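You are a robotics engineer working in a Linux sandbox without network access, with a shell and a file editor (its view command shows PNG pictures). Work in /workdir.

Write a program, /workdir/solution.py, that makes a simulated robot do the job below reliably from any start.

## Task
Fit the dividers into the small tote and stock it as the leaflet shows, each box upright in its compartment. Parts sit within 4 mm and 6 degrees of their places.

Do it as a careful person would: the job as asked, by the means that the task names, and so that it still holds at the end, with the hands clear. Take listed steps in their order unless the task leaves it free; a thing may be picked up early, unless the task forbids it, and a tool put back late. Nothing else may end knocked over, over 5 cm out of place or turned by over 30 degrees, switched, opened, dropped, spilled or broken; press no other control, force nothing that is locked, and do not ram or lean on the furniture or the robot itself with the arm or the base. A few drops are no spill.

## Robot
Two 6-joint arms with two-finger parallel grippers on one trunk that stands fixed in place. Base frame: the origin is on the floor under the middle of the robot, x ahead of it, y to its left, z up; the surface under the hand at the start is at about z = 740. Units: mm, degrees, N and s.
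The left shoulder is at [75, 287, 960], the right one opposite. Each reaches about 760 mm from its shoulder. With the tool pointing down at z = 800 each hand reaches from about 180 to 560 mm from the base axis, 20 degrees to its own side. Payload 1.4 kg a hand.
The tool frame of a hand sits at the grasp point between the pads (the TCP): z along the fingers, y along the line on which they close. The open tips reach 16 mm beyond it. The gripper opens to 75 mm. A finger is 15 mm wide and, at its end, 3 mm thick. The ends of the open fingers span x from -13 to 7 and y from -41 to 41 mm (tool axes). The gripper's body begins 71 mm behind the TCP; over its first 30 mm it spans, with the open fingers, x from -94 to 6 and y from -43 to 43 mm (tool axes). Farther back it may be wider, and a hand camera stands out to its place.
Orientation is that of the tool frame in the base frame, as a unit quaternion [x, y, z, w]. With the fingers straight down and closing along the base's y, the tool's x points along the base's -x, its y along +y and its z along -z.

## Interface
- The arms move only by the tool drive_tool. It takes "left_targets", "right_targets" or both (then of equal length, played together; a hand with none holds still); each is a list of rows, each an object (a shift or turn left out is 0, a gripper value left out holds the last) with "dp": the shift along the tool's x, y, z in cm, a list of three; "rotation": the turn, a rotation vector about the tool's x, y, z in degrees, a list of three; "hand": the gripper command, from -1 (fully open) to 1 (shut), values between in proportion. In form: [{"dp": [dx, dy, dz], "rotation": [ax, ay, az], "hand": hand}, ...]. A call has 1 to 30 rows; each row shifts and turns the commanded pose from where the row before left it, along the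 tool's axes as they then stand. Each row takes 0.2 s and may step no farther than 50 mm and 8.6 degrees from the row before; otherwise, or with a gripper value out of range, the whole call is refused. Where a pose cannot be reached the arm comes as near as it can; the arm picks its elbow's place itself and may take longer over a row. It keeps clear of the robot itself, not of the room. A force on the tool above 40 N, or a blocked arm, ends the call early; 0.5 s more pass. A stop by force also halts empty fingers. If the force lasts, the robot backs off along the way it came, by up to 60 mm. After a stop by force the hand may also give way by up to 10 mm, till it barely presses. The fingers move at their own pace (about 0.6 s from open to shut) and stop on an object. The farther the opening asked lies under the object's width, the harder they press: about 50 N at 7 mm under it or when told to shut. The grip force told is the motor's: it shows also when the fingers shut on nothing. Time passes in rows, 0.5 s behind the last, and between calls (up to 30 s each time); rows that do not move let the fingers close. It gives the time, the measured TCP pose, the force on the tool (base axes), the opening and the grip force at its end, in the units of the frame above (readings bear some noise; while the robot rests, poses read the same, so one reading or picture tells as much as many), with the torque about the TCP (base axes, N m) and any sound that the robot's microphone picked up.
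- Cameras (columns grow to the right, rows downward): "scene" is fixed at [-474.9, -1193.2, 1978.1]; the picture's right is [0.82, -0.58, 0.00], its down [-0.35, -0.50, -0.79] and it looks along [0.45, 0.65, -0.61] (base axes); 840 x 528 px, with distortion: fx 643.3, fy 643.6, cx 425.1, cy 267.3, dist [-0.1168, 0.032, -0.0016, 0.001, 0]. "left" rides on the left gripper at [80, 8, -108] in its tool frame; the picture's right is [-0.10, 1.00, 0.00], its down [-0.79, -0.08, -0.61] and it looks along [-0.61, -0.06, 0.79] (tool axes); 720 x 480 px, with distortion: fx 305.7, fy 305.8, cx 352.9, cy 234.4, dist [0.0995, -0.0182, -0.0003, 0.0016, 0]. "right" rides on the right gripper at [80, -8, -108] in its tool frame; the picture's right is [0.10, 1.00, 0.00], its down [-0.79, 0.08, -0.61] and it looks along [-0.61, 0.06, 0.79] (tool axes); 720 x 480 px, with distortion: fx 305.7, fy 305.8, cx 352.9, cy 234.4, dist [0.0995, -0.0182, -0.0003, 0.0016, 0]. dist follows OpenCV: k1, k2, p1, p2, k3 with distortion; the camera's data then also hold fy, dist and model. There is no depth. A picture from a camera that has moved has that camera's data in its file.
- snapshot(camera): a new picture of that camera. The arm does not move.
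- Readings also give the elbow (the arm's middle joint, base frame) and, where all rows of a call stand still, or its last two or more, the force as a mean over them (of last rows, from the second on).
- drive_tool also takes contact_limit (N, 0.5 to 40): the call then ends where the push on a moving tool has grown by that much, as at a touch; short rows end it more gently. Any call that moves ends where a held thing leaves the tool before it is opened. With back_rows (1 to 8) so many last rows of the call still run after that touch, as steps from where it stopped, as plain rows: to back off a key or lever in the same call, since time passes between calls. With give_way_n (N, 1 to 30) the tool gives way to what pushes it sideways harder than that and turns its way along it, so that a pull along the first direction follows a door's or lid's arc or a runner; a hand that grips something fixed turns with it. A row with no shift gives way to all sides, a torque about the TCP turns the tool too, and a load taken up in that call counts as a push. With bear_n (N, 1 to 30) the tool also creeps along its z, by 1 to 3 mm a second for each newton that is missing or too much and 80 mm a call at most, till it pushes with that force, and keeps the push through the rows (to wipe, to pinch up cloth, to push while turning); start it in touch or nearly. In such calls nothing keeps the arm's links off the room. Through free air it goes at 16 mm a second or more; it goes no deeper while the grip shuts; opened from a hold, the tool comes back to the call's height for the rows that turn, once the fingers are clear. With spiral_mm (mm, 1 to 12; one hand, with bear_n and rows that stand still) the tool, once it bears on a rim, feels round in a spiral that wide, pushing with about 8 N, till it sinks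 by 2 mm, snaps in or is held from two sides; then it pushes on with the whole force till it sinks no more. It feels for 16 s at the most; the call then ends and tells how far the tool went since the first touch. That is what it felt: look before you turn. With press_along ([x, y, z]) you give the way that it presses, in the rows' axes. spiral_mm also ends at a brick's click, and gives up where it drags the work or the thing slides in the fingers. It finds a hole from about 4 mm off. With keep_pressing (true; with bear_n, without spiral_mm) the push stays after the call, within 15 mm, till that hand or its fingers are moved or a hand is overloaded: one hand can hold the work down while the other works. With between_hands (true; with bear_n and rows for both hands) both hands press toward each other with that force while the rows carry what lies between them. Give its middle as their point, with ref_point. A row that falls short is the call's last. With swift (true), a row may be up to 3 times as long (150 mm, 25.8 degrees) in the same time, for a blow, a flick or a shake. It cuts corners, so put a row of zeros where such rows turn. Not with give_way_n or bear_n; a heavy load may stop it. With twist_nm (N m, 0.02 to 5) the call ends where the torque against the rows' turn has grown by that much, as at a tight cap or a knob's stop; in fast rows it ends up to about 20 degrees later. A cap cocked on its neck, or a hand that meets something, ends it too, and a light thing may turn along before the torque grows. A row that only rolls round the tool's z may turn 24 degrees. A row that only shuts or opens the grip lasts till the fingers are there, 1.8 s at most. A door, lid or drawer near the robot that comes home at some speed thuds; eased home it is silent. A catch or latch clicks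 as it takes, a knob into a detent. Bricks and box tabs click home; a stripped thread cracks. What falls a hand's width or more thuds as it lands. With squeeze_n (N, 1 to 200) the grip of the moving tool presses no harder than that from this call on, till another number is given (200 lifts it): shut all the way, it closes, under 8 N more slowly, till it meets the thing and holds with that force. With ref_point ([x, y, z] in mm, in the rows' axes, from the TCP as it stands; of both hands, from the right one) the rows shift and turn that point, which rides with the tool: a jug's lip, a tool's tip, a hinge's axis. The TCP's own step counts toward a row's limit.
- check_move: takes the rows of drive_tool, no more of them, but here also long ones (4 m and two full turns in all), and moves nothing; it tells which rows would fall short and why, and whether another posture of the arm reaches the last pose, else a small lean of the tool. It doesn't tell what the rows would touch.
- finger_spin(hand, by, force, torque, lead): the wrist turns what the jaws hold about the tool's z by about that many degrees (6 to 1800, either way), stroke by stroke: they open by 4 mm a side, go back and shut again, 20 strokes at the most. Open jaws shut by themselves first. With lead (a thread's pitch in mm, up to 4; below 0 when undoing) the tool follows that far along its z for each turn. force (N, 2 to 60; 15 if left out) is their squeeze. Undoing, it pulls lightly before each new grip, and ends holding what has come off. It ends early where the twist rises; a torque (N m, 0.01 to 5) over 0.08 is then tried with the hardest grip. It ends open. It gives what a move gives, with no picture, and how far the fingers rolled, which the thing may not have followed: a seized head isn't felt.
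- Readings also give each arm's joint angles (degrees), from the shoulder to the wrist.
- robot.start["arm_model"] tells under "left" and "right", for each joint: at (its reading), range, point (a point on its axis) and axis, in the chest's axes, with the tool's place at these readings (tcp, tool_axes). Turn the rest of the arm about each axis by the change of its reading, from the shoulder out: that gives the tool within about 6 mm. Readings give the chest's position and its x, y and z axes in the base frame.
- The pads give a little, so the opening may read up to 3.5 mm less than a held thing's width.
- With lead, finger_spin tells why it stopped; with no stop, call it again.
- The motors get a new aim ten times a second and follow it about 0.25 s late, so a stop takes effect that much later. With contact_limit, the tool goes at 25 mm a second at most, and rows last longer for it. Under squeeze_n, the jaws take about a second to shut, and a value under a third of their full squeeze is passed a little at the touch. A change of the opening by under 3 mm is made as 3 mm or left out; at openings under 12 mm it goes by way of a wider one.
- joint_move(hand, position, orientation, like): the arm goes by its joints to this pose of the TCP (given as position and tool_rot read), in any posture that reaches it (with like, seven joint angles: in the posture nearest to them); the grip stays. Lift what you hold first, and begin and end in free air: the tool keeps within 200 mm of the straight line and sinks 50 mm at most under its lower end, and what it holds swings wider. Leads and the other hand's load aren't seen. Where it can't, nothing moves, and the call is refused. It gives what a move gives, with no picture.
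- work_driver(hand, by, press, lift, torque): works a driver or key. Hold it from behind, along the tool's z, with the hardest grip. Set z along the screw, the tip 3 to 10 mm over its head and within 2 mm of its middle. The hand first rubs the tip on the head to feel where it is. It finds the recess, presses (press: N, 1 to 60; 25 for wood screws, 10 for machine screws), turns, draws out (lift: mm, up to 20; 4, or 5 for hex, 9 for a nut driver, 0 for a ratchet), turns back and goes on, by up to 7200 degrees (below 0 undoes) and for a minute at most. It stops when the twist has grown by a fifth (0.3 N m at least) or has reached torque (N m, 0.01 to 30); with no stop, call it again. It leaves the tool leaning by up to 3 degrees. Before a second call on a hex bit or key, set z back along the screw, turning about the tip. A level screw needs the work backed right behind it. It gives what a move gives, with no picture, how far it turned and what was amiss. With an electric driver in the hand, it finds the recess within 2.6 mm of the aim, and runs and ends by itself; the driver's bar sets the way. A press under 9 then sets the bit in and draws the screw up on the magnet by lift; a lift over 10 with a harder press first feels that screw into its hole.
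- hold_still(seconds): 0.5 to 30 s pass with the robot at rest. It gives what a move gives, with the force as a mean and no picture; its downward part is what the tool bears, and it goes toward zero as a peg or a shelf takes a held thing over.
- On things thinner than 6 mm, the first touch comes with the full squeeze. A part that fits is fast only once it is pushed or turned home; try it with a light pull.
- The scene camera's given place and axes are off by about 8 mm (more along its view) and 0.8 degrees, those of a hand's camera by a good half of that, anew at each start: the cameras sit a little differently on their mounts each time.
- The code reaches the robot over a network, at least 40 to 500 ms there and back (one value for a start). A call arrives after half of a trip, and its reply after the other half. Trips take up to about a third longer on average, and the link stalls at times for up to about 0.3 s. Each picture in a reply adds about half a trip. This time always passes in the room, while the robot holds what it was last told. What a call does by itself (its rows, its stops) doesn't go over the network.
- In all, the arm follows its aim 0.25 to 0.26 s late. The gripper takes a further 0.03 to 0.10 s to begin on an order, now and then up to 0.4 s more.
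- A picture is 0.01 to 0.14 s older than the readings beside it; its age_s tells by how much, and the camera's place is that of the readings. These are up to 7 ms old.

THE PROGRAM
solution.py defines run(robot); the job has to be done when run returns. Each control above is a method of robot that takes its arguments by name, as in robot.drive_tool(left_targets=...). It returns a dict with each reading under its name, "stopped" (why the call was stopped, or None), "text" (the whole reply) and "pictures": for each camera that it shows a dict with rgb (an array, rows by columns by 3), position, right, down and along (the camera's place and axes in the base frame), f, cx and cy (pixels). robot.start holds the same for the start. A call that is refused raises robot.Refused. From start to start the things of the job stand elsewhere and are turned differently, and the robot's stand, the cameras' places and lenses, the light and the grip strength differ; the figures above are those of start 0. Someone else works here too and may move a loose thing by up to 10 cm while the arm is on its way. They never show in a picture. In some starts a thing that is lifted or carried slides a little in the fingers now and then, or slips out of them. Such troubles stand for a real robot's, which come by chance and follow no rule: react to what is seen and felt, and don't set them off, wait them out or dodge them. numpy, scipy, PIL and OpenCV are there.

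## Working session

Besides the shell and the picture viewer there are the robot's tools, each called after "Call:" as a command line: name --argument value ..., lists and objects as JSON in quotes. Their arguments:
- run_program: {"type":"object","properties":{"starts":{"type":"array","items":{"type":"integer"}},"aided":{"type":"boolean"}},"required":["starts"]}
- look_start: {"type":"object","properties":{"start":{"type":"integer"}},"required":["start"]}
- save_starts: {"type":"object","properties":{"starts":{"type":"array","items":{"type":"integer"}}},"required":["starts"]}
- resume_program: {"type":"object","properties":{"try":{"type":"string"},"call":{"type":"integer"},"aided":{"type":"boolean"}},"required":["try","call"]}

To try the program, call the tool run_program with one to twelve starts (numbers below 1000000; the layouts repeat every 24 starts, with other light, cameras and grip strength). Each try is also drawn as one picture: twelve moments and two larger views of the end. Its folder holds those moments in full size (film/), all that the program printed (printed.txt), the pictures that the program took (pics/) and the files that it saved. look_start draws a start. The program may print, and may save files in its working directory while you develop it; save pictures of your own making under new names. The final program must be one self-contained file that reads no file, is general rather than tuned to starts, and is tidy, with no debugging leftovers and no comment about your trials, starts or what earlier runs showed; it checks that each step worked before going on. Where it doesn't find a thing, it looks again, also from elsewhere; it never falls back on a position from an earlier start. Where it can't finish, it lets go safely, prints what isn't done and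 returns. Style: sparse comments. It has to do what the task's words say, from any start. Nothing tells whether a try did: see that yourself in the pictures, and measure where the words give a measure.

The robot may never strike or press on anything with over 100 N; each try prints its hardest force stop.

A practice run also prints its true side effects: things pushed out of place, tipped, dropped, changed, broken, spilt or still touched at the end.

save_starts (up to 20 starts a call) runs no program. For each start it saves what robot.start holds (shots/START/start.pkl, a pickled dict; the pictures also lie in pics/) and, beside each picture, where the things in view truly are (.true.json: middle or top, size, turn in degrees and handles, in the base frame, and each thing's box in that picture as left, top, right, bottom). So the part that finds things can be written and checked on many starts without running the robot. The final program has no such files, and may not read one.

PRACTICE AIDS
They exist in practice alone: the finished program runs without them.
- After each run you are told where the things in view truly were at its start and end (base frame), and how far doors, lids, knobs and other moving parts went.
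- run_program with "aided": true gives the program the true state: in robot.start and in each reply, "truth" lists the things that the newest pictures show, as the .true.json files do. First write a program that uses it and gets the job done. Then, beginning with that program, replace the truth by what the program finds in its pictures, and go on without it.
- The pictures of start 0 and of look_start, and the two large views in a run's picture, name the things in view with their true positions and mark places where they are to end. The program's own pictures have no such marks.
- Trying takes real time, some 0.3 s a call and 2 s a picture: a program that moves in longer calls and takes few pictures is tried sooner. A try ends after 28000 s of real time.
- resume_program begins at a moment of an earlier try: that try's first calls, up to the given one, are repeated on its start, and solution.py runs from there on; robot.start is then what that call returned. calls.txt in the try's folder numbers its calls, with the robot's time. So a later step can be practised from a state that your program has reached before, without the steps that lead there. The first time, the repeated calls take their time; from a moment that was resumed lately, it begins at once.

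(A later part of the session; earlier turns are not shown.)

```bash
cd /workdir && cat mod/h_job.py mod/i_plan.py mod/j_do.py mod/z_debug.py
```

```text
# ---------------------------------------------------------------- the job

class Cell:
    """Both arms at the table: going places and looking."""

    def __init__(self, robot):
        self.robot, state = robot, Filter(46)
        self.arms = [Arm(robot, state, side) for side in ("right", "left")]
        self.world = World(state, self.arms)
        self.surveyed = False

    def other(self, arm):
        return self.arms[arm is self.arms[0]]

    def obstacles(self, but=()):
        solids = self.world.solids(but=[*but, *(arm.held for arm in self.arms)]) + self.world.stands
        if not self.surveyed:
            solids.append((shift(520, 0, TABLE), np.array([400, 800, 130])))
        if not self.world.of_kind("leaflet"):
            solids.append((shift(800, 0, TABLE), np.array([200, 380, 280])))
        return solids

    def travel(self, arm, goal):
        arm.bias = arm.bias * 0.5
        arm.drive(arm.route(goal, self.obstacles(), self.other(arm).bulk()), 28 if arm.held else 42)

    def park(self, arm):
        if abs(arm.aim - PARKED).max() > 1:
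            self.travel(arm, PARKED)

    def look(self, arm):
        return self.world.see(arm, self.robot.snapshot(camera=arm.side)["pictures"][arm.side])

    def viewpoint(self, arm, targets, worth, ranges, other=None, count=3000):
        """Joints from which the camera has the best view; worth(eyes, visible) rates each candidate."""
        azimuth, slant = RNG.uniform(-180, 180, count), RNG.uniform(5, 60, count)
        aims = targets[RNG.integers(len(targets), size=(count, 3))]
        aims = np.where(RNG.random((count, 1)) < 0.5, aims.mean(1), aims[:, 0])
        cameras = (pose(aims) @ turn(Z, azimuth) @ turn(X, 180 + slant) @ shift(z=-RNG.uniform(*ranges, count))
                   @ turn(Z, RNG.normal(0, 20, count)) @ turn(X, -RNG.uniform(15, 30, count)))
        joints = arm.joints_for(cameras @ inverse(arm.camera.local()))
        reached = joint_margin(joints) > 8
        joints, cameras = joints[reached], cameras[reached]
        other = self.other(arm).bulk() if other is None else other
        eyes = cameras[:, :3, 3]
        visible = arm.lens.locate(apply(inverse(cameras), targets), arm.lens.cover(arm.outline(arm.camera)[:3], 14, rim=16))[1]
        visible &= ~hidden(eyes, targets, self.world.solids(but=[limb.held for limb in self.arms]))
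        sight = targets - eyes[:, None]
        for *centre, radius in other[other[:, 3] > 4]:
            along = np.clip((sight * (centre - eyes[:, None])).sum(-1) / (sight ** 2).sum(-1), 0, 1)
            visible &= norm(eyes[:, None] + along[..., None] * sight - centre) > radius + 5
        rating = worth(eyes, visible) * (1 - abs(joints - arm.q).max(1) / 900)
        for best in np.array_split(np.argsort(-rating), 1 + len(rating) // 25):
            roomy = arm.clearance(joints[best], self.obstacles(), load=arm.load(), other=other) > 25
            if roomy.any():
                return joints[best[roomy][0]], rating[best[roomy][0]], visible[best[roomy][0]]
        return arm.q, 0, np.zeros(len(targets), bool)

    def inspect(self, points, arms=None, ranges=(170, 400)):
        """Looks at these points, all in one picture if it can, with the arm that sees them best."""
        def worth(eyes, visible):
            return visible.mean(1) ** 4 * (1 - norm(eyes - points.mean(0)) / 1200)

        options = [(*self.viewpoint(arm, points, worth, ranges), arm) for arm in arms or self.arms]
        q, _, _, arm = max(options, key=lambda option: option[1])
        self.travel(arm, q)
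        return self.look(arm)

    def missing(self):
        return [kind for kind, count in COUNTS.items() if len(self.world.of_kind(kind)) < count]

    def survey(self):
        """Looks over the table until everything has been seen."""
        spots = grid(range(180, 830, 45), range(-680, 580, 45), [830])
        unseen = np.ones(len(spots))

        def in_range(eyes):
            return norm(spots - eyes[:, None]) < np.minimum(500, 1.7 * (eyes[:, 2:] - 830))

        for turn_number in range(30):
            arm = self.arms[turn_number // 4 % 2]
            if turn_number >= 8 and not self.missing():
                break
            self.park(self.other(arm))
            leads = [lead for lead in self.world.leads if lead[0] in self.missing()]
            if turn_number >= 8 and turn_number % 2 and leads:
                kind, T = leads[RNG.integers(len(leads))]
                self.inspect(apply(T, 1.15 * SHAPES[kind].skin[SHAPES[kind].skin_normals[:, 2] > 0.1]), ranges=(220, 450))
                continue

            def worth(eyes, visible):
                return (visible * in_range(eyes)) @ unseen

            q, _, visible = self.viewpoint(arm, spots, worth, (260, 420))
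            self.travel(arm, q)
            self.look(arm)
            unseen[visible & in_range(arm.camera.pose()[None, :3, 3])[0]] *= 0.3
        self.surveyed = not self.missing()


# ---------------------------------------------------------------- planning

RELAY_COST = 30


def grasps_of(kind):
    """Tool poses in a thing's frame, and what speaks against each."""
    half = SHAPES[kind].half
    if kind in BOXES:
        pitch, along = grid((-20, -10, 0, 10, 20, 30, 37, 44, 51, 58, 65), (0, -6, -12)).T
        cost = abs(along) / 3
    else:
        pitch, along = grid((-40, -30, -20, -10, 0, 10, 20, 30, 37, 44, 51, 58), np.arange(24 - half[0], half[0] - 22, 7)).T
        cost = (along / 28) ** 2
    tip = 15 * np.cos(np.radians(pitch)) + 6 * abs(np.sin(np.radians(pitch)))
    return shift(along, 0, half[2] - 22 + tip) @ pointing(0, pitch), cost + (pitch / 20) ** 2


def turns_of(kind):
    return turn(Z, np.arange(0, 360, 90 if kind in BOXES else 180))


def misfit(kind, T, goal):
    """The twist from a goal to the nearest like pose of a thing."""
    twists = to_twist(inverse(goal) @ T @ turns_of(kind))
    return twists[np.argmin(norm(twists[:, 3:]))]


def openings_of(kind):
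    """How far the fingers open to take a thing and to let it go."""
    return (70, 60) if kind in BOXES else (24, 15)


class Planner(Cell):
    def strain(self, arm, thing, T, grasps, taking):
        """What it costs to have the thing at T in each grasp and each of its like turns; infinite where it cannot be."""
        tools = T @ turns_of(thing.kind) @ grasps[:, None]
        rises = (0, 45) if taking else (0, 45, 90)
        joints = arm.joints_for(shift(z=rises) @ tools[:, :, None])
        margin = joint_margin(joints).min(-1)
        cost = np.where(margin > 3, np.maximum(14 - margin, 0) / 2, np.inf)
        able = margin > 3
        if able.any():
            room = arm.clearance(joints[able][:, :2].reshape(-1, 6), self.obstacles(but=[thing]),
                                 openings_of(thing.kind)[not taking], between=thing.solids(T))
            room = room.reshape(-1, 2).min(1)
            cost[able] += np.where(room > 1, np.maximum(7 - room, 0), np.inf)
        return cost

    def best_move(self, thing, start, goal, memo):
        """The cheapest (cost, arm, grasp) to bring a thing from one pose to another."""
        grasps, costs = grasps_of(thing.kind)
        best = (np.inf, None, None)
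        for arm in self.arms:
            strains = []
            for T, taking in ((start, True), (goal, False)):
                key = (arm, thing if taking else thing.kind, T.tobytes(), taking)
                if key not in memo:
                    memo[key] = self.strain(arm, thing, T, grasps, taking)
                strains.append(memo[key])
            total = costs + strains[0].min(1) + strains[1].min(1)
            k = np.argmin(total)
            if total[k] < best[0]:
                best = (total[k], arm, turns_of(thing.kind)[np.argmin(strains[0][k])] @ grasps[k])
        return best

    def free_spots(self, thing, near):
        """Poses on the table with room around them for a box, the nearest first."""
        spots = grid(range(220, 561, 20), range(-500, 501, 20), [TABLE + 10])
        room = gap(spots, self.obstacles(but=[thing]))
        inside = (abs(apply(inverse(self.tote.pose()), spots)[:, :2]) < self.tote.shape.half[:2]).all(1)
        spots, room = spots[(room > 48) & ~inside], room[(room > 48) & ~inside]
        spots = spots[np.argsort(norm(spots[:, :2] - near) - 3 * room + RNG.uniform(0, 120, len(spots)))]
        return shift(spots[:, 0], spots[:, 1], TABLE + thing.shape.half[2]) @ turn(Z, RNG.uniform(-45, 45, len(spots)))

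    def relay(self, thing, goal, stops, memo):
        """The first of two moves that bring a thing to its goal by way of one of the stops."""
        found = []
        for stop in stops:
            second = self.best_move(thing, stop, goal, memo)[0]
            first = self.best_move(thing, thing.pose(), stop, memo) if second < np.inf else [np.inf]
            if first[0] < np.inf:
                found.append((first[0] + second, *first[1:], stop))
            if len(found) == 6:
                break
        return min(found, key=lambda move: move[0], default=(np.inf, None, None, None))

    @property
    def tote(self):
        return self.world.of_kind("tote")[0]

    def occupant(self, slot):
        """The thing that stands in a slot, well or not."""
        kind, local = slot
        for thing in self.world.of_kind(kind):
            twist = misfit(kind, thing.pose(), self.tote.pose() @ local)
            if thing.parent not in self.arms and norm(twist[:3]) < 20 and norm(twist[3:]) < 25:
                return thing
        return None

    def plan(self, slots):
        """The next move as (arm, thing, grasp, goal), for the slot that is hardest to fill."""
        memo, moves = {}, []
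        placed = [self.occupant(slot) for step in STEPS for slot in step]
        for kind in dict.fromkeys(kind for kind, _ in slots):
            goals = [self.tote.pose() @ local for name, local in slots if name == kind]
            things = [thing for thing in self.world.of_kind(kind) if thing not in placed]
            table = [[(*self.best_move(thing, thing.pose(), goal, memo), thing, goal) for thing in things] for goal in goals]
            moves += min(([row[k] for row, k in zip(table, order)]
                          for order in itertools.permutations(range(len(things)), min(len(goals), len(things)))),
                         key=lambda chosen: sum(min(move[0], RELAY_COST) for move in chosen))
        for cost, arm, grasp, thing, goal in sorted(moves, key=lambda move: -move[0]):
            if cost > 15:
                if thing.kind in BOXES:
                    stops = self.free_spots(thing, (goal[:2, 3] + thing.pose()[:2, 3]) / 2 * [0.6, 1])[:60]
                else:
                    stops = [move[4] for move in moves if move[4] is not goal]
                relay = self.relay(thing, goal, stops, memo)
                if relay[0] + 6 < cost:
                    return relay[0], relay[1], thing, relay[2], relay[3]
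            if cost < np.inf:
                return cost, arm, thing, grasp, goal
        return None


# ---------------------------------------------------------------- handling

RIM = 35 - FLOOR


class Job(Planner):
    def steer(self, arm, target, error, watchers=(), tries=5):
        """Looks and corrects the tool toward target() until error() is at most 1."""
        for attempt in range(tries + 1):
            for watcher in (*watchers, arm):
                self.look(watcher)
            miss = error()
            note("steer", round(miss, 2), to_twist(inverse(target()) @ arm.pose()))
            if miss <= 1 or attempt == tries:
                return miss
            arm.settle(target())

    def lift(self, arm, height):
        """Rises straight up, as far as the arm reaches."""
        rises = shift(z=np.linspace(0, height, 13)) @ arm.pose()
        able = np.cumprod(joint_margin(arm.joints_for(rises)) > 1).sum()
        if able > 1:
            arm.glide(rises[able - 1], 20)

    def pick(self, arm, thing, grasp):
        self.park(self.other(arm))
        is_box = thing.kind in BOXES
        arm.set_opening(openings_of(thing.kind)[0])
        planned = thing.pose()

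        def target(rise=0):
            if thing not in self.world.things or norm(to_twist(inverse(planned) @ thing.pose())) > 8:
                raise Mishap(f"the {thing.kind} is not where it was")
            return shift(z=rise) @ thing.pose() @ grasp

        def error(rise, tolerance):
            return lambda: max(abs(to_twist(inverse(target(rise)) @ arm.pose())) / tolerance)

        self.travel(arm, arm.reach(target(45)))
        if self.look(arm).get(thing, 0) < 0.6:
            raise Mishap(f"the {thing.kind} is not confirmed")
        arm.glide(target(28))
        self.steer(arm, lambda: target(28), error(28, (4, 2.5, 4, 2, 2, 2)), tries=2)
        arm.glide(target())
        self.steer(arm, target, error(0, (2.5, 1.2, 2, 1, 1, 1)), tries=3)
        arm.set_opening(0, squeeze_n=20 if is_box else 200)
        note("grip", arm.opening, arm.reply[arm.side + "_finger_force"])
        if abs(arm.opening - 2 * thing.shape.half[1] + 1) > (4 if is_box else 1.9):
            raise Mishap(f"the {thing.kind} is not in the grip")
        thing.attach(arm, inverse(arm.pose()) @ thing.pose(), (1.5, 1.5, 1.5, 1, 1, 1))
        arm.held = thing
        self.lift(arm, 115 if is_box else 90)
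        self.look(arm)
        note("lifted", arm.opening, to_twist(inverse(grasp) @ inverse(thing.local())))

    def let_go(self, arm, parent, T, sigma):
        thing = arm.held
        arm.set_opening(openings_of(thing.kind)[1])
        arm.held = None
        thing.attach(parent, inverse(parent.pose()) @ T if parent else T, sigma)
        self.look(arm)
        self.lift(arm, 60)
        self.look(arm)

    def facing(self, arm, goal):
        """The like turn of a goal that suits the arm's present hold best."""
        thing = arm.held
        costs = self.strain(arm, thing, goal, inverse(thing.local())[None], False)[0]
        if costs.min() == np.inf:
            raise Mishap(f"no room to set the {thing.kind} down")
        return goal @ turns_of(thing.kind)[np.argmin(costs)]

    def set_box(self, arm, goal, parent):
        box = arm.held
        goal = self.facing(arm, goal)
        local = inverse(parent.pose()) @ goal if parent else goal

        def place(rise):
            return shift(z=rise) @ (self.tote.pose() @ local if parent else local)

        def stage(rise, tolerance, tries):
            def target():
                return place(rise) @ inverse(box.local())

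            arm.glide(target())
            return self.steer(arm, target, lambda: max(abs(to_twist(inverse(place(rise)) @ box.pose())) / tolerance), tries=tries)

        hovers = arm.joints_for(place(np.array([115, 105, 95, 88])) @ inverse(box.local()))
        self.travel(arm, hovers[np.argmax(joint_margin(hovers) > 3)])
        self.look(arm)
        stage(RIM + 8, (2, 2, 4, 1.5, 1.5, 2), 4)
        stage(35, (2, 2, 6, 1.5, 1.5, 2), 2)
        stage(4, (1.2, 1.2, 2, 1, 1, 1.5), 4)
        arm.glide(place(-1) @ inverse(box.local()))
        twist = to_twist(inverse(place(0)) @ box.pose())
        note("down", twist)
        self.let_go(arm, parent, place(0) @ from_twist(twist * ON_TABLE), (1.5, 1.5, 0.5, 0.4, 0.4, 1.5))
        note("set", misfit(box.kind, box.pose(), place(0)))

    def insert(self, arm, goal):
        """Tips one end of a divider in, slides it to the wall, levels it and lowers it home."""
        divider, watcher = arm.held, self.other(arm)
        goal = self.facing(arm, goal)
        local, half = inverse(self.tote.pose()) @ goal, divider.shape.half[0]
        low = -np.sign(inverse(divider.local())[0, 2] + 1e-6) * -1

        def place(rise, dip=0, slide=0):
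            return self.tote.pose() @ local @ shift(low * slide, 0, rise - 30) @ turn(Y, low * np.degrees(dip / half)) @ shift(z=30)

        def ends(T):
            """Where the two bottom corners are from their places in a pose, the low one first."""
            corners = np.array([[low * half, 0, -30], [-low * half, 0, -30]])
            return (apply(divider.pose(), corners) - apply(T, corners)) @ place(0)[:3, :3] * [low, 1, 1]

        def stage(where, tolerance, tries):
            def target():
                return place(*where) @ inverse(divider.local())

            def error():
                note("ends", where, ends(place(*where)).ravel())
                return (abs(ends(place(*where))) / tolerance).max()

            arm.glide(target(), 8)
            self.tote.loosen((0.7, 0.7, 0, 0, 0, 0.3))
            divider.loosen((0.4, 0.2, 0.4, 0.2, 0.4, 0.1))
            return self.steer(arm, target, error, [watcher], tries)

        self.travel(arm, arm.reach(place(RIM + 22) @ inverse(divider.local())))
        marks = np.vstack([apply(place(RIM + 8), grid((-half, half), [0], (-30, 0, 30))),
                           apply(place(0), grid((-half - 6, half + 6), (-25, 25), [38]))])

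        def worth(eyes, visible):
            sight = eyes - marks.mean(0)
            return visible.mean(1) ** 6 * (1 - norm(sight) / 800) * (0.4 + abs(sight @ goal[:3, 1]) / norm(sight))

        sweep = np.vstack([arm.bulk(), arm.bulk(arm.reach(place(0) @ inverse(divider.local())))])
        q, rating, visible = self.viewpoint(watcher, marks, worth, (150, 380), sweep, 8000)
        note("watch", rating, visible * 1)
        self.travel(watcher, q)
        divider.loosen((2, 0.5, 1, 0.5, 1, 0.3))
        self.look(watcher)
        self.look(arm)
        stage((RIM + 12, 7, -2), (1.2, 1.5, 2.5), 5)
        stage((RIM + 1, 7, -2), (1.5, 2, 2.5), 1)
        stage((RIM + 1, 7, 0.5), (0.8, 1.5, 2.5), 4)
        stage((RIM - 10, 0, 0), (3, 3, 3), 2)
        stage((35, 0, 0), (3, 3, 4), 1)
        stage((10, 0, 0), (3, 3, 4), 1)
        stage((-2, 0, 0), (3, 3, 3), 2)
        note("home", ends(place(0)).ravel())
        self.let_go(arm, self.tote, divider.pose(), (0.7, 0.7, 1, 0.5, 0.5, 0.3))
        self.look(watcher)
        note("seated", ends(place(0)).ravel())

    def note_stands(self):
        for kind in ("long", "short"):
            poses = np.array([thing.pose() for thing in self.world.of_kind(kind)])
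            self.world.stands.append((pose([*poses[:, :2, 3].mean(0), TABLE + 11], poses[0, :3, :3]),
                                      np.array([68, 22 * len(poses), 11])))

    def do(self):
        for arm in self.arms:
            self.world.see(arm, self.robot.start["pictures"][arm.side])
        for arm in self.arms:
            arm.resync()
        self.survey()
        note("survey", self.missing())
        self.note_stands()
        for step in STEPS:
            for _ in range(8):
                slots = [slot for slot in step if not self.occupant(slot)]
                if not slots:
                    break
                move = self.plan(slots)
                if move is None:
                    note("no plan")
                    break
                cost, arm, thing, grasp, goal = move
                note("MOVE", thing.kind, arm.side, cost, to_twist(grasp), goal[:3, 3])
                self.pick(arm, thing, grasp)
                if thing.kind in BOXES:
                    inside = (abs(apply(inverse(self.tote.pose()), goal[None, :3, 3])[0, :2]) < self.tote.shape.half[:2]).all()
                    self.set_box(arm, goal, self.tote if inside else None)
                else:
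                    self.insert(arm, goal)
        for arm in self.arms:
            self.park(arm)


def run(robot):
    Job(robot).do()


# ---------------------------------------------------------------- development only
import time as _time, pickle as _pickle, traceback as _tb, os as _os
np.set_printoptions(precision=2, suppress=True, linewidth=220)
_NAMES = {'small tote': 'tote', 'long divider': 'long', 'short divider': 'short', 'candle bulb box': 'blue', 'gauze box': 'pink', 'loose tea box': 'red', 'hand cream box': 'orange', 'ear plug box': 'purple', 'small battery box': 'green'}
_D = dict(n=0, t0=_time.time(), calls=[], job=None, truth=None, sim=0)


def note(*a):
    with open('log.txt', 'a') as f:
        print(f"[{_D['n']:3d}]", *[round(float(x), 2) if isinstance(x, (float, np.floating)) else x for x in a], file=f)


def _overlay(world, arm, view, ag):
    im = np.clip(view.rgb, 0, 255).astype(np.uint8)
    cs, _ = cv2.findContours(view.covered.astype(np.uint8), cv2.RETR_LIST, cv2.CHAIN_APPROX_NONE); cv2.drawContours(im, cs, -1, (255, 0, 255), 1)
    for t, e in world.in_sight(arm, view, world.things).items():
        T = inverse(arm.camera.pose()) @ t.pose(); uv = view.lens.pixels(apply(T, e[:, 0])); o = view.edge_offsets(T, e, 2)[0]
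        for p, k in zip(uv, o): cv2.circle(im, tuple((p * 16).round().astype(int)), 12, (0, 255, 0) if abs(k) < .9 else (255, 0, 0), -1, cv2.LINE_AA, 4)
        cv2.putText(im, f"{t.kind[:3]}{ag.get(t, -1):.2f}", tuple(uv.mean(0).astype(int)), 0, .4, (255, 255, 0))
    return im


_see = World.see


def _see_logged(self, arm, picture):
    self.notes = []
    t = _time.time()
    ag = _see(self, arm, picture)
    _D['n'] += 1
    note('  see', arm.side[0], round(_time.time() - t, 1), ' '.join(f'{k.kind[:3]}{"*" if k.parent in self.arms else ""}{v:.2f}' for k, v in ag.items()))
    for k in self.notes:
        if k[-1] is not False and k[-1] is not np.False_ and k[0] != 'shade' or k[0] == 'review': note('       ', *k)
    if _os.path.exists('log.txt'):
        cv2.imwrite(f"v{_D['n']:03d}.jpg", _overlay(self, arm, self.view, ag)[..., ::-1], [1, 88])
    return ag


World.see = _see_logged


class _Recorder:
    def __init__(self, robot):
        self.robot, self.start, self.Refused = robot, robot.start, robot.Refused

    def __getattr__(self, name):
        def call(**k):
            r = getattr(self.robot, name)(**k)
            _D['calls'].append((name, k, r))
            _D['sim'] = r.get('time', _D['sim'])
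            if r.get('stopped'): note('STOPPED', r['stopped'])
            snd = [l for l in r.get('text', '').split('\n') if 'sound' in l.lower() or 'hear' in l.lower()]
            if snd: note('SOUND', snd)
            return r
        return call


_run = run


def run(robot):
    cv2.setNumThreads(1)
    try:
        _run(_Recorder(robot))
    except Exception:
        note(_tb.format_exc())
        print(_tb.format_exc()[-500:])
    finally:
        print('pictures', _D['n'], 'calls', len(_D['calls']), 'sim', _D['sim'], 'real', round(_time.time() - _D['t0']))
        _pickle.dump(dict(start=robot.start, calls=_D['calls']), open('log.pkl', 'wb'))
```

```bash
cd /workdir && ls runs/010_start0 | head -50; tail -30 runs/010_start0/log.txt; echo ======; grep -v '  see\| new ' runs/010_start5/log.txt | cut -c1-220 | tail -150
```

```text
calls.txt
film
film.png
log.pkl
log.txt
pics
printed.txt
solution.py
v001.jpg
v002.jpg
v003.jpg
v004.jpg
v005.jpg
v006.jpg
v007.jpg
v008.jpg
v009.jpg
v010.jpg
v011.jpg
v012.jpg
v013.jpg
v014.jpg
v015.jpg
v016.jpg
v017.jpg
v018.jpg
v019.jpg
v020.jpg
[ 13]   see r 0.4 red0.98 lon0.89 sho0.88 tot0.99 sho0.95 sho0.95 lon0.92
[ 14]   see r 0.4 red0.91 lon0.90 sho0.91 tot1.00 sho0.94 sho0.94 lon0.96
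[ 14] steer 3.57 [ -4.96  -3.09 -14.29   0.63   0.12  -0.49]
[ 15]   see r 0.4 red0.94 lon0.90 sho0.92 tot1.00 sho0.94 sho0.94 lon0.94
[ 15] steer 3.53 [ -4.91  -3.   -14.14   0.63   0.15  -0.51]
[ 16]   see r 0.4 red0.91 lon0.90 sho0.91 tot0.99 sho0.94 sho0.94 lon0.96
[ 16] steer 3.52 [ -4.77  -2.89 -14.09   0.63   0.17  -0.52]
[ 17]   see r 0.4 red0.96 lon0.90 sho0.89 tot0.99 sho0.94 sho0.96 lon0.96
[ 17] steer 20.14 [-14.29  -2.8  -40.29   0.62   0.19  -0.53]
[ 18]   see r 0.4 red0.96 lon0.90 sho0.92 tot0.99 sho0.94 sho0.96 lon0.99
[ 18] steer 20.13 [-14.17  -2.7  -40.26   0.62   0.21  -0.54]
[ 19]   see r 0.3 red0.94 lon0.89 sho0.89 tot0.99 sho0.95 sho0.96 lon0.94
[ 19] steer 20.06 [-14.1   -2.62 -40.11   0.61   0.22  -0.54]
[ 20]   see r 0.4 red0.94 lon0.90 sho0.88 tot0.99 sho0.97 sho0.94 lon0.96
[ 20] steer 20.03 [-14.04  -2.52 -40.06   0.6    0.25  -0.55]
[ 20] grip 0.0 39.1
[ 20] Traceback (most recent call last):
  File "solution.py", line 1485, in run
    _run(_Recorder(robot))
    ~~~~^^^^^^^^^^^^^^^^^^
  File "solution.py", line 1419, in run
    Job(robot).do()
    ~~~~~~~~~~~~~^^
  File "solution.py", line 1408, in do
    self.pick(arm, thing, grasp)
    ~~~~~~~~~^^^^^^^^^^^^^^^^^^^
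  File "solution.py", line 1277, in pick
    raise Mishap(f"the {thing.kind} is not in the grip")
<run_path>.Mishap: the long is not in the grip

======
[  3]         review red 0.53 0.3 34 0.72 0.46 [-3.4 -0.5  0.   0.   0.   1.6] False
[  4]         review green 0.47 0.29 106 0.82 0.68 [ 0.7 -1.6  0.   0.   0.  -1.8] True
[  4]         review orange 0.63 0.56 30 0.96 1.0 [ 3.1 -0.4  0.   0.   0.  -1.1] True
[  4]         review leaflet 0.57 0.32 60 0.91 0.81 [ 1.5  2.4  0.   0.   0.  -0.4] True
[  6]         review orange 0.37 0.22 114 0.81 0.7 [-2.6 -0.   0.   0.   0.   1.4] True
[  6]         review leaflet 0.61 0.0 138 0.86 0.66 [-7.3  1.5  0.   0.   0.  -0.2] True
[ 15] survey []
[ 15] MOVE long left 0.26 [ -3.     0.    23.81   0.   170.     0.  ] [477.54  54.48 773.01]
[ 17]         review long 0.62 0.62 71 0.62 0.62 [-0. -0.  0. -0.  0. -0.] False
[ 17] steer 0.63 [-1.34 -1.58 -1.22 -0.19 -0.23 -0.16]
[ 18]         review long 0.62 0.62 64 0.62 0.62 [-0. -0.  0. -0.  0. -0.] False
[ 18] steer 0.85 [-1.59 -1.02  0.02 -0.08 -0.09  0.27]
[ 18] grip 2.3 56.4
[ 19] lifted 2.3 [-0.74  0.4  -0.32  0.08  0.33 -0.22]
[ 19] watch 0.57 [1 1 1 1 1 1 1 1 1 1]
[ 23] ends (79, 7, -2) [ 0.75  0.51  2.83  0.68 -0.66  1.29]
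[ 23] steer 1.13 [-0.69 -0.12 -1.99 -0.08 -0.3  -0.22]
[ 25] ends (79, 7, -2) [ 0.83 -0.54 -0.64  0.82 -0.59 -0.83]
[ 25] steer 0.69 [-0.69 -0.6   0.83 -0.03 -0.04 -0.  ]
[ 27] ends (68, 7, -2) [ 1.48 -0.09 -3.49  1.48 -0.79 -3.58]
[ 27] steer 1.43 [-1.01 -0.45  3.69 -0.02 -0.02 -0.14]
[ 29] ends (68, 7, -2) [ 1.62 -0.05  2.87  1.61  0.88  2.49]
[ 29] steer 1.15 [-1.87  0.22 -2.47 -0.17 -0.08  0.22]
[ 31] ends (68, 7, 0.5) [ 0.68 -0.21  4.82  0.61  0.21  3.26]
[ 31] steer 1.93 [-0.86 -0.03 -3.96 -0.01 -0.31  0.09]
[ 33] ends (68, 7, 0.5) [ 0.43 -0.77 -0.3   0.42 -0.59 -0.34]
[ 33] steer 0.53 [-0.37 -0.65  0.37  0.03 -0.01  0.03]
[ 35] ends (57, 0, 0) [ 2.24 -0.28 -6.04  2.25 -0.11 -3.33]
[ 35] steer 2.01 [-1.89 -0.19  5.06  0.02  0.53  0.03]
[ 37] ends (57, 0, 0) [2.19 0.3  0.35 2.19 0.67 0.25]
[ 37] steer 0.73 [-2.19  0.36  0.08 -0.11 -0.02  0.09]
[ 39] ends (35, 0, 0) [2.01 0.68 3.07 2.01 0.54 2.08]
[ 39] steer 0.77 [-2.25  0.47 -2.21 -0.14 -0.19 -0.  ]
[ 40]         review long 0.8 0.28 151 0.96 0.86 [ 2.4  0.9 -1.  -0.1 -0.6 -0.5] True
[ 41] ends (10, 0, 0) [ 4.32 -0.42  2.51  4.32 -0.05  0.74]
[ 41] steer 1.44 [-4.21 -0.41 -0.88 -0.14 -0.35  0.1 ]
[ 43] ends (10, 0, 0) [ 3.75 -0.17  1.2   3.76  0.49 -0.1 ]
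[ 43] steer 1.25 [-3.56 -0.04  0.09 -0.18 -0.26  0.16]
[ 45] ends (-2, 0, 0) [4.3  0.62 4.39 4.3  0.7  2.77]
[ 45] steer 1.46 [-4.56  0.28 -2.79 -0.38 -0.32  0.08]
[ 47] ends (-2, 0, 0) [4.49 0.28 3.98 4.5  0.68 2.71]
[ 47] steer 1.5 [-4.78  0.15 -2.53 -0.32 -0.25  0.13]
[ 49] ends (-2, 0, 0) [4.53 0.39 3.69 4.53 0.69 2.69]
[ 49] steer 1.51 [-4.83  0.1  -2.37 -0.43 -0.2   0.14]
[ 49] home [4.53 0.39 1.69 4.53 0.69 0.69]
[ 52] seated [4.33 0.58 0.84 4.33 0.59 0.91]
[ 52] MOVE long left 0.01 [ -3.   0.  23.   0. 180.   0.] [413.41  48.07 773.14]
[ 54] steer 0.37 [-1.49  0.7  -1.32 -0.19 -0.28 -0.33]
[ 55] steer 0.71 [-0.1   0.02 -1.42 -0.07 -0.02  0.01]
[ 55] grip 2.3 55.8
[ 56] lifted 2.3 [ 1.06  0.45 -1.57  0.07  0.11 -0.13]
[ 56] watch 0.6 [1 1 1 1 1 1 1 1 1 1]
[ 60] ends (79, 7, -2) [ 0.14 -2.75 -2.72  0.05 -2.26 -4.72]
[ 60] steer 1.89 [-0.07 -2.08  3.69  0.46  0.39 -0.1 ]
[ 62] ends (79, 7, -2) [-0.87 -1.34 -3.02 -0.86 -1.91 -2.92]
[ 62] steer 1.27 [-0.7  -1.31  3.01  0.33 -0.02  0.11]
[ 64] ends (79, 7, -2) [-0.28 -1.06 -0.43 -0.31 -1.29 -1.02]
[ 64] steer 0.86 [-0.36 -1.    0.73  0.18  0.12  0.04]
[ 66] ends (68, 7, -2) [-0.43  0.21  1.91 -0.41  0.48  2.13]
[ 66] steer 0.85 [-0.48  0.14 -1.99 -0.21 -0.04 -0.05]
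[ 68] ends (68, 7, 0.5) [-2.    0.18 -0.86 -1.98 -0.88 -0.52]
[ 68] steer 2.5 [-1.89 -0.49  0.79 -0.16 -0.07  0.21]
[ 70] ends (68, 7, 0.5) [-1.52 -0.82 -0.1  -1.52 -0.92  0.03]
[ 70] steer 1.9 [-1.49 -0.86  0.11  0.02 -0.03  0.02]
[ 72] ends (68, 7, 0.5) [-1.54 -0.01 -0.27 -1.51 -0.23  0.35]
[ 72] steer 1.93 [-1.41 -0.19  0.04 -0.07 -0.12  0.04]
[ 74] ends (68, 7, 0.5) [-1.6  -0.23 -0.3  -1.57 -0.18  0.39]
[ 74] steer 2.01 [-1.46 -0.24  0.04 -0.04 -0.14 -0.01]
[ 76] ends (68, 7, 0.5) [-1.54  0.36 -0.3  -1.49 -0.17  0.59]
[ 76] steer 1.92 [-1.36  0.03 -0.06 -0.08 -0.18  0.11]
[ 78] ends (57, 0, 0) [-1.43  0.7   3.34 -1.4   3.31  6.84]
[ 78] steer 2.28 [-0.78  1.51 -5.05 -0.5  -0.69 -0.52]
[ 80] ends (57, 0, 0) [-1.97  1.    3.53 -1.94  2.98  7.2 ]
[ 80] steer 2.4 [-1.29  1.51 -5.32 -0.49 -0.72 -0.39]
[ 82] ends (57, 0, 0) [-2.01  0.12  1.78 -2.01  1.06  3.75]
[ 82] steer 1.25 [-1.65  0.3  -2.75 -0.3  -0.39 -0.19]
[ 83]         review leaflet 0.71 0.0 34 1.0 1.0 [-0.   1.5  0.   0.   0.   0. ] True
[ 84] ends (35, 0, 0) [-0.33  0.07 -2.53 -0.33 -0.59 -3.53]
[ 84] steer 0.88 [-0.52 -0.35  3.02 -0.11  0.2   0.13]
[ 85]         review long 0.78 0.21 127 0.86 0.85 [-2.4 -0.4 -2.2 -3.6  1.3  1. ] True
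[ 86] ends (10, 0, 0) [ 3.76 -4.04 -0.25  3.77 -3.96 -2.34]
[ 86] steer 1.35 [ 3.38 -0.81  1.38  3.49  0.42 -0.01]
[ 87]         review tote 0.31 0.27 276 0.95 0.92 [-1.5  1.   0.   0.   0.  -0.3] True
[ 87]         review long 0.58 0.17 111 0.83 0.67 [-2.   1.2  0.   2.4 -0.7 -0.5] True
[ 88] ends (10, 0, 0) [ 3.58 -0.02 -3.01  3.6   0.47 -6.52]
[ 88] steer 1.63 [ 2.94 -0.92  4.77 -1.16  0.68 -0.08]
[ 90] ends (-2, 0, 0) [ 3.61 -0.05  7.62  3.63  0.1   3.87]
[ 90] steer 2.54 [ 2.96 -0.67 -5.73 -0.81  0.73 -0.02]
[ 92] ends (-2, 0, 0) [ 3.36 -0.19  8.28  3.4   0.04  3.49]
[ 92] steer 2.76 [ 2.52 -0.55 -5.87 -0.56  0.94 -0.04]
[ 94] ends (-2, 0, 0) [ 3.3  -0.06  7.82  3.34 -0.09  3.41]
[ 94] steer 2.61 [ 2.53 -0.37 -5.6  -0.36  0.86  0.01]
[ 94] home [ 3.3  -0.06  5.82  3.34 -0.09  1.41]
[ 97] seated [ 3.33 -0.26  1.81  3.33  0.06  1.06]
[ 97] MOVE short left 0.84 [-16.     0.    23.81   0.   170.     0.  ] [450.45 -22.39 773.07]
[ 99] steer 0.46 [-1.84 -0.41 -0.94 -0.19 -0.15  0.32]
[100] steer 0.56 [-1.4  -0.49  0.61 -0.14 -0.17  0.1 ]
[100] grip 2.1 56.2
[101]         review blue 0.58 0.55 36 0.94 0.9 [-2.  -0.   0.   0.   0.  -0.5] True
[101] lifted 2.1 [-1.23  0.39  0.28  0.1   0.19 -0.08]
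[101] watch 0.64 [1 1 1 1 1 1 1 1 1 1]
[102]         review blue 0.55 0.22 31 0.8 0.6 [1.8 0.3 0.  0.  0.  1.5] True
[103]         review long 0.92 0.33 167 0.92 0.58 [-0.5 -0.1  0.1 -0.1  0.1  0. ] False
[103]         review long 0.91 0.08 169 0.94 0.38 [11.7  0.3 -0.7 -0.2  0.1  0. ] False
[103] Traceback (most recent call last):
  File "solution.py", line 1485, in run
    _run(_Recorder(robot))
    ~~~~^^^^^^^^^^^^^^^^^^
  File "solution.py", line 1419, in run
    Job(robot).do()
    ~~~~~~~~~~~~~^^
  File "solution.py", line 1413, in do
    self.insert(arm, goal)
    ~~~~~~~~~~~^^^^^^^^^^^
  File "solution.py", line 1371, in insert
    stage((RIM + 12, 7, -2), (1.2, 1.5, 2.5), 5)
    ~~~~~^^^^^^^^^^^^^^^^^^^^^^^^^^^^^^^^^^^^^^^
  File "solution.py", line 1351, in stage
    arm.glide(target(), 8)
    ~~~~~~~~~^^^^^^^^^^^^^
  File "solution.py", line 937, in glide
    line = self.reach(start @ from_twist(np.linspace(0, 1, count + 1)[:, None] * twist))
  File "solution.py", line 929, in reach
    raise Mishap(f"out of the {self.side} arm's reach")
<run_path>.Mishap: out of the left arm's reach
```

```bash
cd /workdir && cat tmp/lib.py; cat tmp/t5.py; cat tmp/tab.py; python tmp/tab.py; nproc; free -g
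```

```text
import glob,pickle,time,sys,json
exec(''.join(open(f).read() for f in sorted(glob.glob('/workdir/mod/[a-y]_*.py'))))
np.set_printoptions(precision=2,suppress=True,linewidth=220)
NAMES={'small tote':'tote','long divider':'long','short divider':'short','candle bulb box':'blue','gauze box':'pink','loose tea box':'red','hand cream box':'orange','ear plug box':'purple','small battery box':'green'}
def overlay(world,arm,view,ag,sc=1):
    im=np.clip(view.rgb,0,255).astype(np.uint8);im=cv2.resize(im,None,fx=sc,fy=sc,interpolation=cv2.INTER_CUBIC)
    cs,_=cv2.findContours(cv2.resize(view.covered.astype(np.uint8),None,fx=sc,fy=sc,interpolation=0),cv2.RETR_LIST,cv2.CHAIN_APPROX_NONE);cv2.drawContours(im,cs,-1,(255,0,255),1)
    for t,e in world.in_sight(arm,view,list(world.things)+[t for t in ag if t not in world.things and t.kind=='fingers']).items():
        T=inverse(arm.camera.pose())@t.pose();uv=view.lens.pixels(apply(T,e[:,0]));o=view.edge_offsets(T,e,2)[0]
        for p,k in zip(uv,o): cv2.circle(im,tuple((((p+.5)*sc-.5)*16).round().astype(int)),12,(0,255,0) if abs(k)<.9 else (255,0,0),-1,cv2.LINE_AA,4)
        cv2.putText(im,f"{t.kind[:3]}{ag.get(t,-1):.2f}",tuple((uv.mean(0)*sc).astype(int)),0,.4,(255,255,0))
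    return im
def montage(ims,cols,f='/workdir/tmp/a.png',sc=1):
    ims=[cv2.resize(i,None,fx=sc,fy=sc,interpolation=cv2.INTER_AREA) for i in ims]
    while len(ims)%cols: ims.append(ims[0]*0)
    cv2.imwrite(f,np.vstack([np.hstack(ims[i:i+cols]) for i in range(0,len(ims),cols)])[...,::-1])
def compare(world,truth):
    out=[];A=[];B=[]
    for t in world.things:
        c=[u for u in truth if NAMES.get(u['name'])==t.kind]
        T=t.pose()
        if not c: out.append((t.kind,T[:3,3].round().tolist()));continue
        u=min(c,key=lambda u:norm(T[:2,3]-u['centre'][:2]));out.append((t.kind,(T[:3,3]-u['centre']).round(1).tolist(),round(float(wrap(heading(T)-u['yaw'],90)),1)))
    return out
exec(open('/workdir/tmp/lib.py').read())
class R: pass
def setup(s,cls=None):
    r=R();r.start=pickle.load(open(f'shots/{s}/start.pkl','rb'));c=(cls or Planner)(r);w=c.world;c.surveyed=True
    th={}
    for f in glob.glob(f'shots/{s}/pics/*.true.json'):
        for t in json.load(open(f))['things']: th[(t['name'],tuple(t['centre']))]=t
    for t in th.values():
        k=NAMES[t['name']];y=wrap(t['yaw']-90,180) if k=='tote' else t['yaw']
        w.things.append(Thing(w.state,k,None,pose(t['centre'])@turn(Z,y),0))
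    w.things.append(Thing(w.state,'leaflet',None,shift(c.tote.pose()[0,3]+175,c.tote.pose()[1,3],868),0))
    for k,L in(('long',65),('short',65)):
        D=w.of_kind(k);w.stands.append((pose(np.r_[np.mean([d.pose()[:2,3] for d in D],0),751],D[0].pose()[:3,:3]),np.array([L,22*len(D),11.])))
    return c
def desc(g):
    z=g[:3,2];p=np.degrees(np.arctan2(z[:2]@(-g[:2,0])/max(norm(g[:2,0]),1e-9),-z[2]));return f"p{p:.0f}o{norm(g[:2,3]):.0f}"
if __name__=='__main__':
  for s in eval(sys.argv[1]):
    c=setup(s);out=[];t0=time.time()
    for step in STEPS:
        for it in range(9):
            slots=[sl for sl in step if not c.occupant(sl)]
            if sum(k=='green' for k,_ in slots)==1 and len(slots)==1 or not slots: break
            m=c.plan(slots)
            if m is None:
                out.append('FAIL'+str([(k,l[:2,3].round().tolist()) for k,l in slots]))
                for k,l in slots:
                    pl=[c.occupant(sl) for st in STEPS for sl in st];f=[t for t in c.world.of_kind(k) if t not in pl]
                    if f: out.append(str(f[0].pose()[:2,3].round()));f[0].anchor=c.tote.pose()@l
                break
            cost,arm,thing,g,goal=m;thing.anchor=goal
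            rel=not any(norm((c.tote.pose()@l)[:3,3]-goal[:3,3])<1 for k,l in slots)
            if cost>9 or rel: out.append(f"{thing.kind[:3]}:{arm.side[0]}{desc(g)}c{cost:.0f}{'R' if rel else ''}")
        else: out.append('LOOP')
    print(s,round(time.time()-t0),*out,flush=True)
import json,glob
for s in range(24):
    th={}
    for f in glob.glob(f'shots/{s}/pics/*.true.json'):
        for t in json.load(open(f))['things']:
            th[(t['name'],tuple(t['centre']))]=t
    out=[]
    for (n,c),t in sorted(th.items()):
        nn={'small tote':'TOTE','long divider':'L','short divider':'S','candle bulb box':'blu','gauze box':'pnk','loose tea box':'red','hand cream box':'org','ear plug box':'pur','small battery box':'grn'}.get(n,n)
        out.append(f"{nn}({c[0]:.0f},{c[1]:.0f},{t['yaw']:.0f})")
    print(s,len(th),' '.join(out), set(t['foot_top_z'][0] for t in th.values()))
0 16 blu(204,-234,155) blu(629,240,171) pur(348,-418,125) pur(549,-481,164) pnk(285,-278,-3) org(389,-258,-94) org(430,-327,92) L(186,-32,-91) L(230,-33,-91) red(272,449,-160) red(294,-73,-171) S(358,251,-82) S(401,257,-82) S(445,263,-82) grn(602,-359,-41) TOTE(454,-41,90) {746.0, 740.0}
1 16 blu(396,318,-174) blu(471,-272,108) pur(385,-336,174) pur(481,-374,109) pnk(596,-208,-127) org(475,-185,49) org(589,-348,13) L(316,-25,-93) L(360,-28,-93) red(283,203,-74) red(358,-236,114) S(503,396,-89) S(547,397,-89) S(591,397,-89) grn(739,-371,-97) TOTE(533,65,-87) {746.0, 740.0}
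2 16 blu(378,392,147) blu(471,-211,-179) pur(302,-242,121) pur(308,-344,135) pnk(696,-220,68) org(581,-363,54) org(590,-158,-11) L(298,194,-108) L(340,180,-108) red(285,-128,155) red(394,529,-85) S(488,389,-77) S(531,399,-77) S(573,409,-77) grn(391,-296,7) TOTE(528,96,-95) {746.0, 740.0}
3 16 blu(250,-335,117) blu(564,211,-107) pur(221,-429,-168) pur(292,-584,127) pnk(453,-553,-13) org(489,-282,-55) org(566,-445,20) L(230,-91,-79) L(273,-83,-79) red(290,237,61) red(301,-436,-158) S(410,251,-89) S(454,252,-89) S(498,253,-89) grn(429,-439,133) TOTE(467,-51,-77) {746.0, 740.0}
4 16 blu(283,212,-78) blu(565,-236,-49) pur(223,-296,-162) pur(348,-350,-155) pnk(402,-441,-119) org(291,-447,174) org(719,-222,112) L(245,18,-103) L(288,8,-103) red(610,392,159) red(625,-347,84) S(371,404,-122) S(408,381,-122) S(445,357,-122) grn(429,-286,-12) TOTE(488,36,-81) {746.0, 740.0}
5 16 blu(264,224,147) blu(311,-328,28) pur(419,-336,94) pur(426,-484,20) pnk(605,-380,44) org(419,-197,39) org(513,-208,-117) L(245,-16,-80) L(288,-8,-80) red(244,-437,143) red(291,365,-119) S(467,337,-68) S(507,353,-68) S(548,370,-68) grn(635,-260,-65) TOTE(455,41,94) {746.0, 740.0}
6 16 blu(307,151,148) blu(591,-308,89) pur(241,-323,-83) pur(300,-243,-100) pnk(402,-340,40) org(221,-247,-104) org(491,-351,-135) L(267,-52,-81) L(311,-45,-81) red(297,235,103) red(422,-527,-76) S(447,238,-119) S(485,217,-119) S(524,195,-119) grn(237,-442,90) TOTE(504,-72,-92) {746.0, 740.0}
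7 16 blu(260,277,-162) blu(339,-633,45) pur(473,-535,-95) pur(514,-349,96) pnk(405,-340,-69) org(697,-537,7) org(698,-456,-103) L(238,-187,-77) L(281,-177,-77) red(242,-429,35) red(355,197,-76) S(468,174,-107) S(510,161,-107) S(552,148,-107) grn(392,-443,117) TOTE(447,-132,-92) {746.0, 740.0}
8 16 blu(316,-274,-165) blu(652,377,176) pur(397,-189,-108) pur(570,-274,140) pnk(480,-265,-157) org(671,-185,143) org(686,-364,-140) L(340,16,-96) L(384,11,-96) red(340,-384,-92) red(362,255,-74) S(474,342,-93) S(518,340,-93) S(562,338,-93) grn(792,-348,179) TOTE(575,45,-78) {746.0, 740.0}
9 16 blu(437,221,-126) blu(473,-489,-141) pur(597,-373,108) pur(683,-529,-95) pnk(376,-369,31) org(285,-347,-55) org(510,-575,-10) L(300,-51,-89) L(344,-50,-89) red(292,238,-149) red(638,-601,95) S(527,206,-82) S(571,212,-82) S(614,218,-82) grn(496,-362,-84) TOTE(496,-121,-89) {746.0, 740.0}
10 16 blu(271,242,158) blu(361,-264,62) pur(252,-326,-126) pur(272,-206,101) pnk(590,-262,31) org(499,-178,-26) org(530,-403,53) L(266,15,-90) L(310,15,-90) red(331,331,-58) red(406,-501,-153) S(442,325,-92) S(486,323,-92) S(530,321,-92) grn(342,-372,-126) TOTE(462,46,-95) {746.0, 740.0}
11 16 blu(569,-582,-27) blu(596,266,92) pur(362,-463,21) pur(559,-413,16) pnk(782,-327,-71) org(318,-378,-121) org(581,-311,-40) L(272,-15,-89) L(316,-14,-89) red(344,242,-86) red(448,-302,97) S(440,244,-98) S(484,238,-98) S(527,232,-98) grn(737,-438,16) TOTE(515,-88,-81) {746.0, 740.0}
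12 16 blu(348,110,-130) blu(391,-461,127) pur(299,-473,-156) pur(691,-391,-179) pnk(596,-469,-102) org(425,-323,-102) org(575,-327,87) L(283,-121,-89) L(327,-120,-89) red(336,-563,27) red(449,148,-164) S(552,197,-101) S(595,188,-101) S(638,179,-101) grn(553,-559,100) TOTE(535,-99,-82) {746.0, 740.0}
13 16 blu(404,177,-92) blu(650,-350,160) pur(360,-582,16) pur(528,-574,90) pnk(648,-258,55) org(395,-354,49) org(520,-412,-76) L(336,-67,-101) L(379,-76,-101) red(427,268,72) red(459,-258,98) S(566,290,-116) S(606,270,-116) S(645,251,-116) grn(361,-464,120) TOTE(550,-47,-90) {746.0, 740.0}
14 16 blu(308,161,73) blu(523,-569,5) pur(284,-397,-68) pur(354,-645,-31) pnk(712,-460,-23) org(544,-452,94) org(674,-585,-169) L(302,-79,-91) L(346,-80,-91) red(360,284,18) red(515,-358,89) S(467,249,-112) S(508,233,-112) S(549,216,-112) grn(500,-658,139) TOTE(495,-90,-85) {746.0, 740.0}
15 16 blu(294,206,117) blu(669,-474,-154) pur(369,-452,77) pur(445,-299,31) pnk(244,-257,152) org(533,-228,-154) org(625,-368,-89) L(220,-61,-85) L(263,-57,-85) red(340,-348,-90) red(691,249,29) S(386,317,-103) S(429,308,-103) S(472,298,-103) grn(293,-538,-144) TOTE(438,-13,-90) {746.0, 740.0}
16 16 blu(267,299,92) blu(336,-460,105) pur(235,-303,1) pur(610,-253,-27) pnk(346,-384,84) org(291,-117,12) org(521,-132,-103) L(265,79,-87) L(309,82,-87) red(319,440,-163) red(321,-295,163) S(448,417,-119) S(486,396,-119) S(525,374,-119) grn(536,-391,72) TOTE(451,91,-90) {746.0, 740.0}
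17 16 blu(469,-192,41) blu(643,375,-122) pur(223,-314,42) pur(334,-486,-120) pnk(474,-433,-180) org(417,-327,-109) org(604,-398,134) L(252,45,-86) L(296,49,-86) red(335,-373,68) red(349,464,123) S(344,295,-83) S(388,300,-83) S(431,305,-83) grn(310,-291,113) TOTE(492,22,87) {746.0, 740.0}
18 16 blu(318,271,-106) blu(722,-444,14) pur(479,-502,-116) pur(654,-289,7) pnk(302,-291,-65) org(379,-461,75) org(547,-302,-137) L(304,-49,-95) L(348,-53,-95) red(287,-375,-69) red(411,364,-115) S(496,290,-76) S(539,300,-76) S(581,311,-76) grn(401,-338,56) TOTE(501,-1,-92) {746.0, 740.0}
19 16 blu(401,440,57) blu(548,-413,-133) pur(340,-142,107) pur(500,-317,101) pnk(766,-335,40) org(291,-263,-1) org(550,-233,39) L(288,99,-101) L(331,91,-101) red(444,-492,18) red(698,345,51) S(492,343,-94) S(536,340,-94) S(580,338,-94) grn(289,-480,-46) TOTE(508,55,-87) {746.0, 740.0}
20 16 blu(560,353,104) blu(634,-295,-116) pur(254,-148,-22) pur(522,-259,-129) pnk(393,-458,9) org(244,-303,-57) org(365,-242,48) L(231,113,-85) L(275,117,-85) red(240,335,24) red(509,-115,47) S(381,385,-87) S(425,387,-87) S(469,389,-87) grn(443,-363,-130) TOTE(464,103,-88) {746.0, 740.0}
21 16 blu(422,-476,4) blu(628,243,-85) pur(249,-313,151) pur(577,-299,121) pnk(375,-226,100) org(281,-401,-103) org(576,-209,127) L(256,148,-83) L(300,154,-83) red(538,-464,72) red(717,302,53) S(430,355,-65) S(470,374,-65) S(510,393,-65) grn(465,-301,-128) TOTE(455,30,-90) {746.0, 740.0}
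22 16 blu(304,270,-142) blu(467,-257,-86) pur(269,-315,5) pur(391,-400,-154) pnk(519,-363,51) org(336,-239,-166) org(631,-255,-41) L(218,-1,-94) L(262,-4,-94) red(335,484,129) red(653,-444,20) S(461,322,-107) S(503,309,-107) S(545,295,-107) grn(263,-414,-147) TOTE(441,-12,-90) {746.0, 740.0}
23 16 blu(201,251,-48) blu(484,-375,-76) pur(514,-293,74) pur(572,-447,-55) pnk(278,-385,-96) org(209,-291,-22) org(403,-479,50) L(184,31,-86) L(228,34,-86) red(255,427,-54) red(386,-208,-1) S(397,299,-56) S(434,323,-56) S(471,348,-56) grn(593,-295,-91) TOTE(399,20,95) {746.0, 740.0}
2
               total        used        free      shared  buff/cache   available
Mem:               3           0           3           0           0           3
Swap:              0           0           0
```

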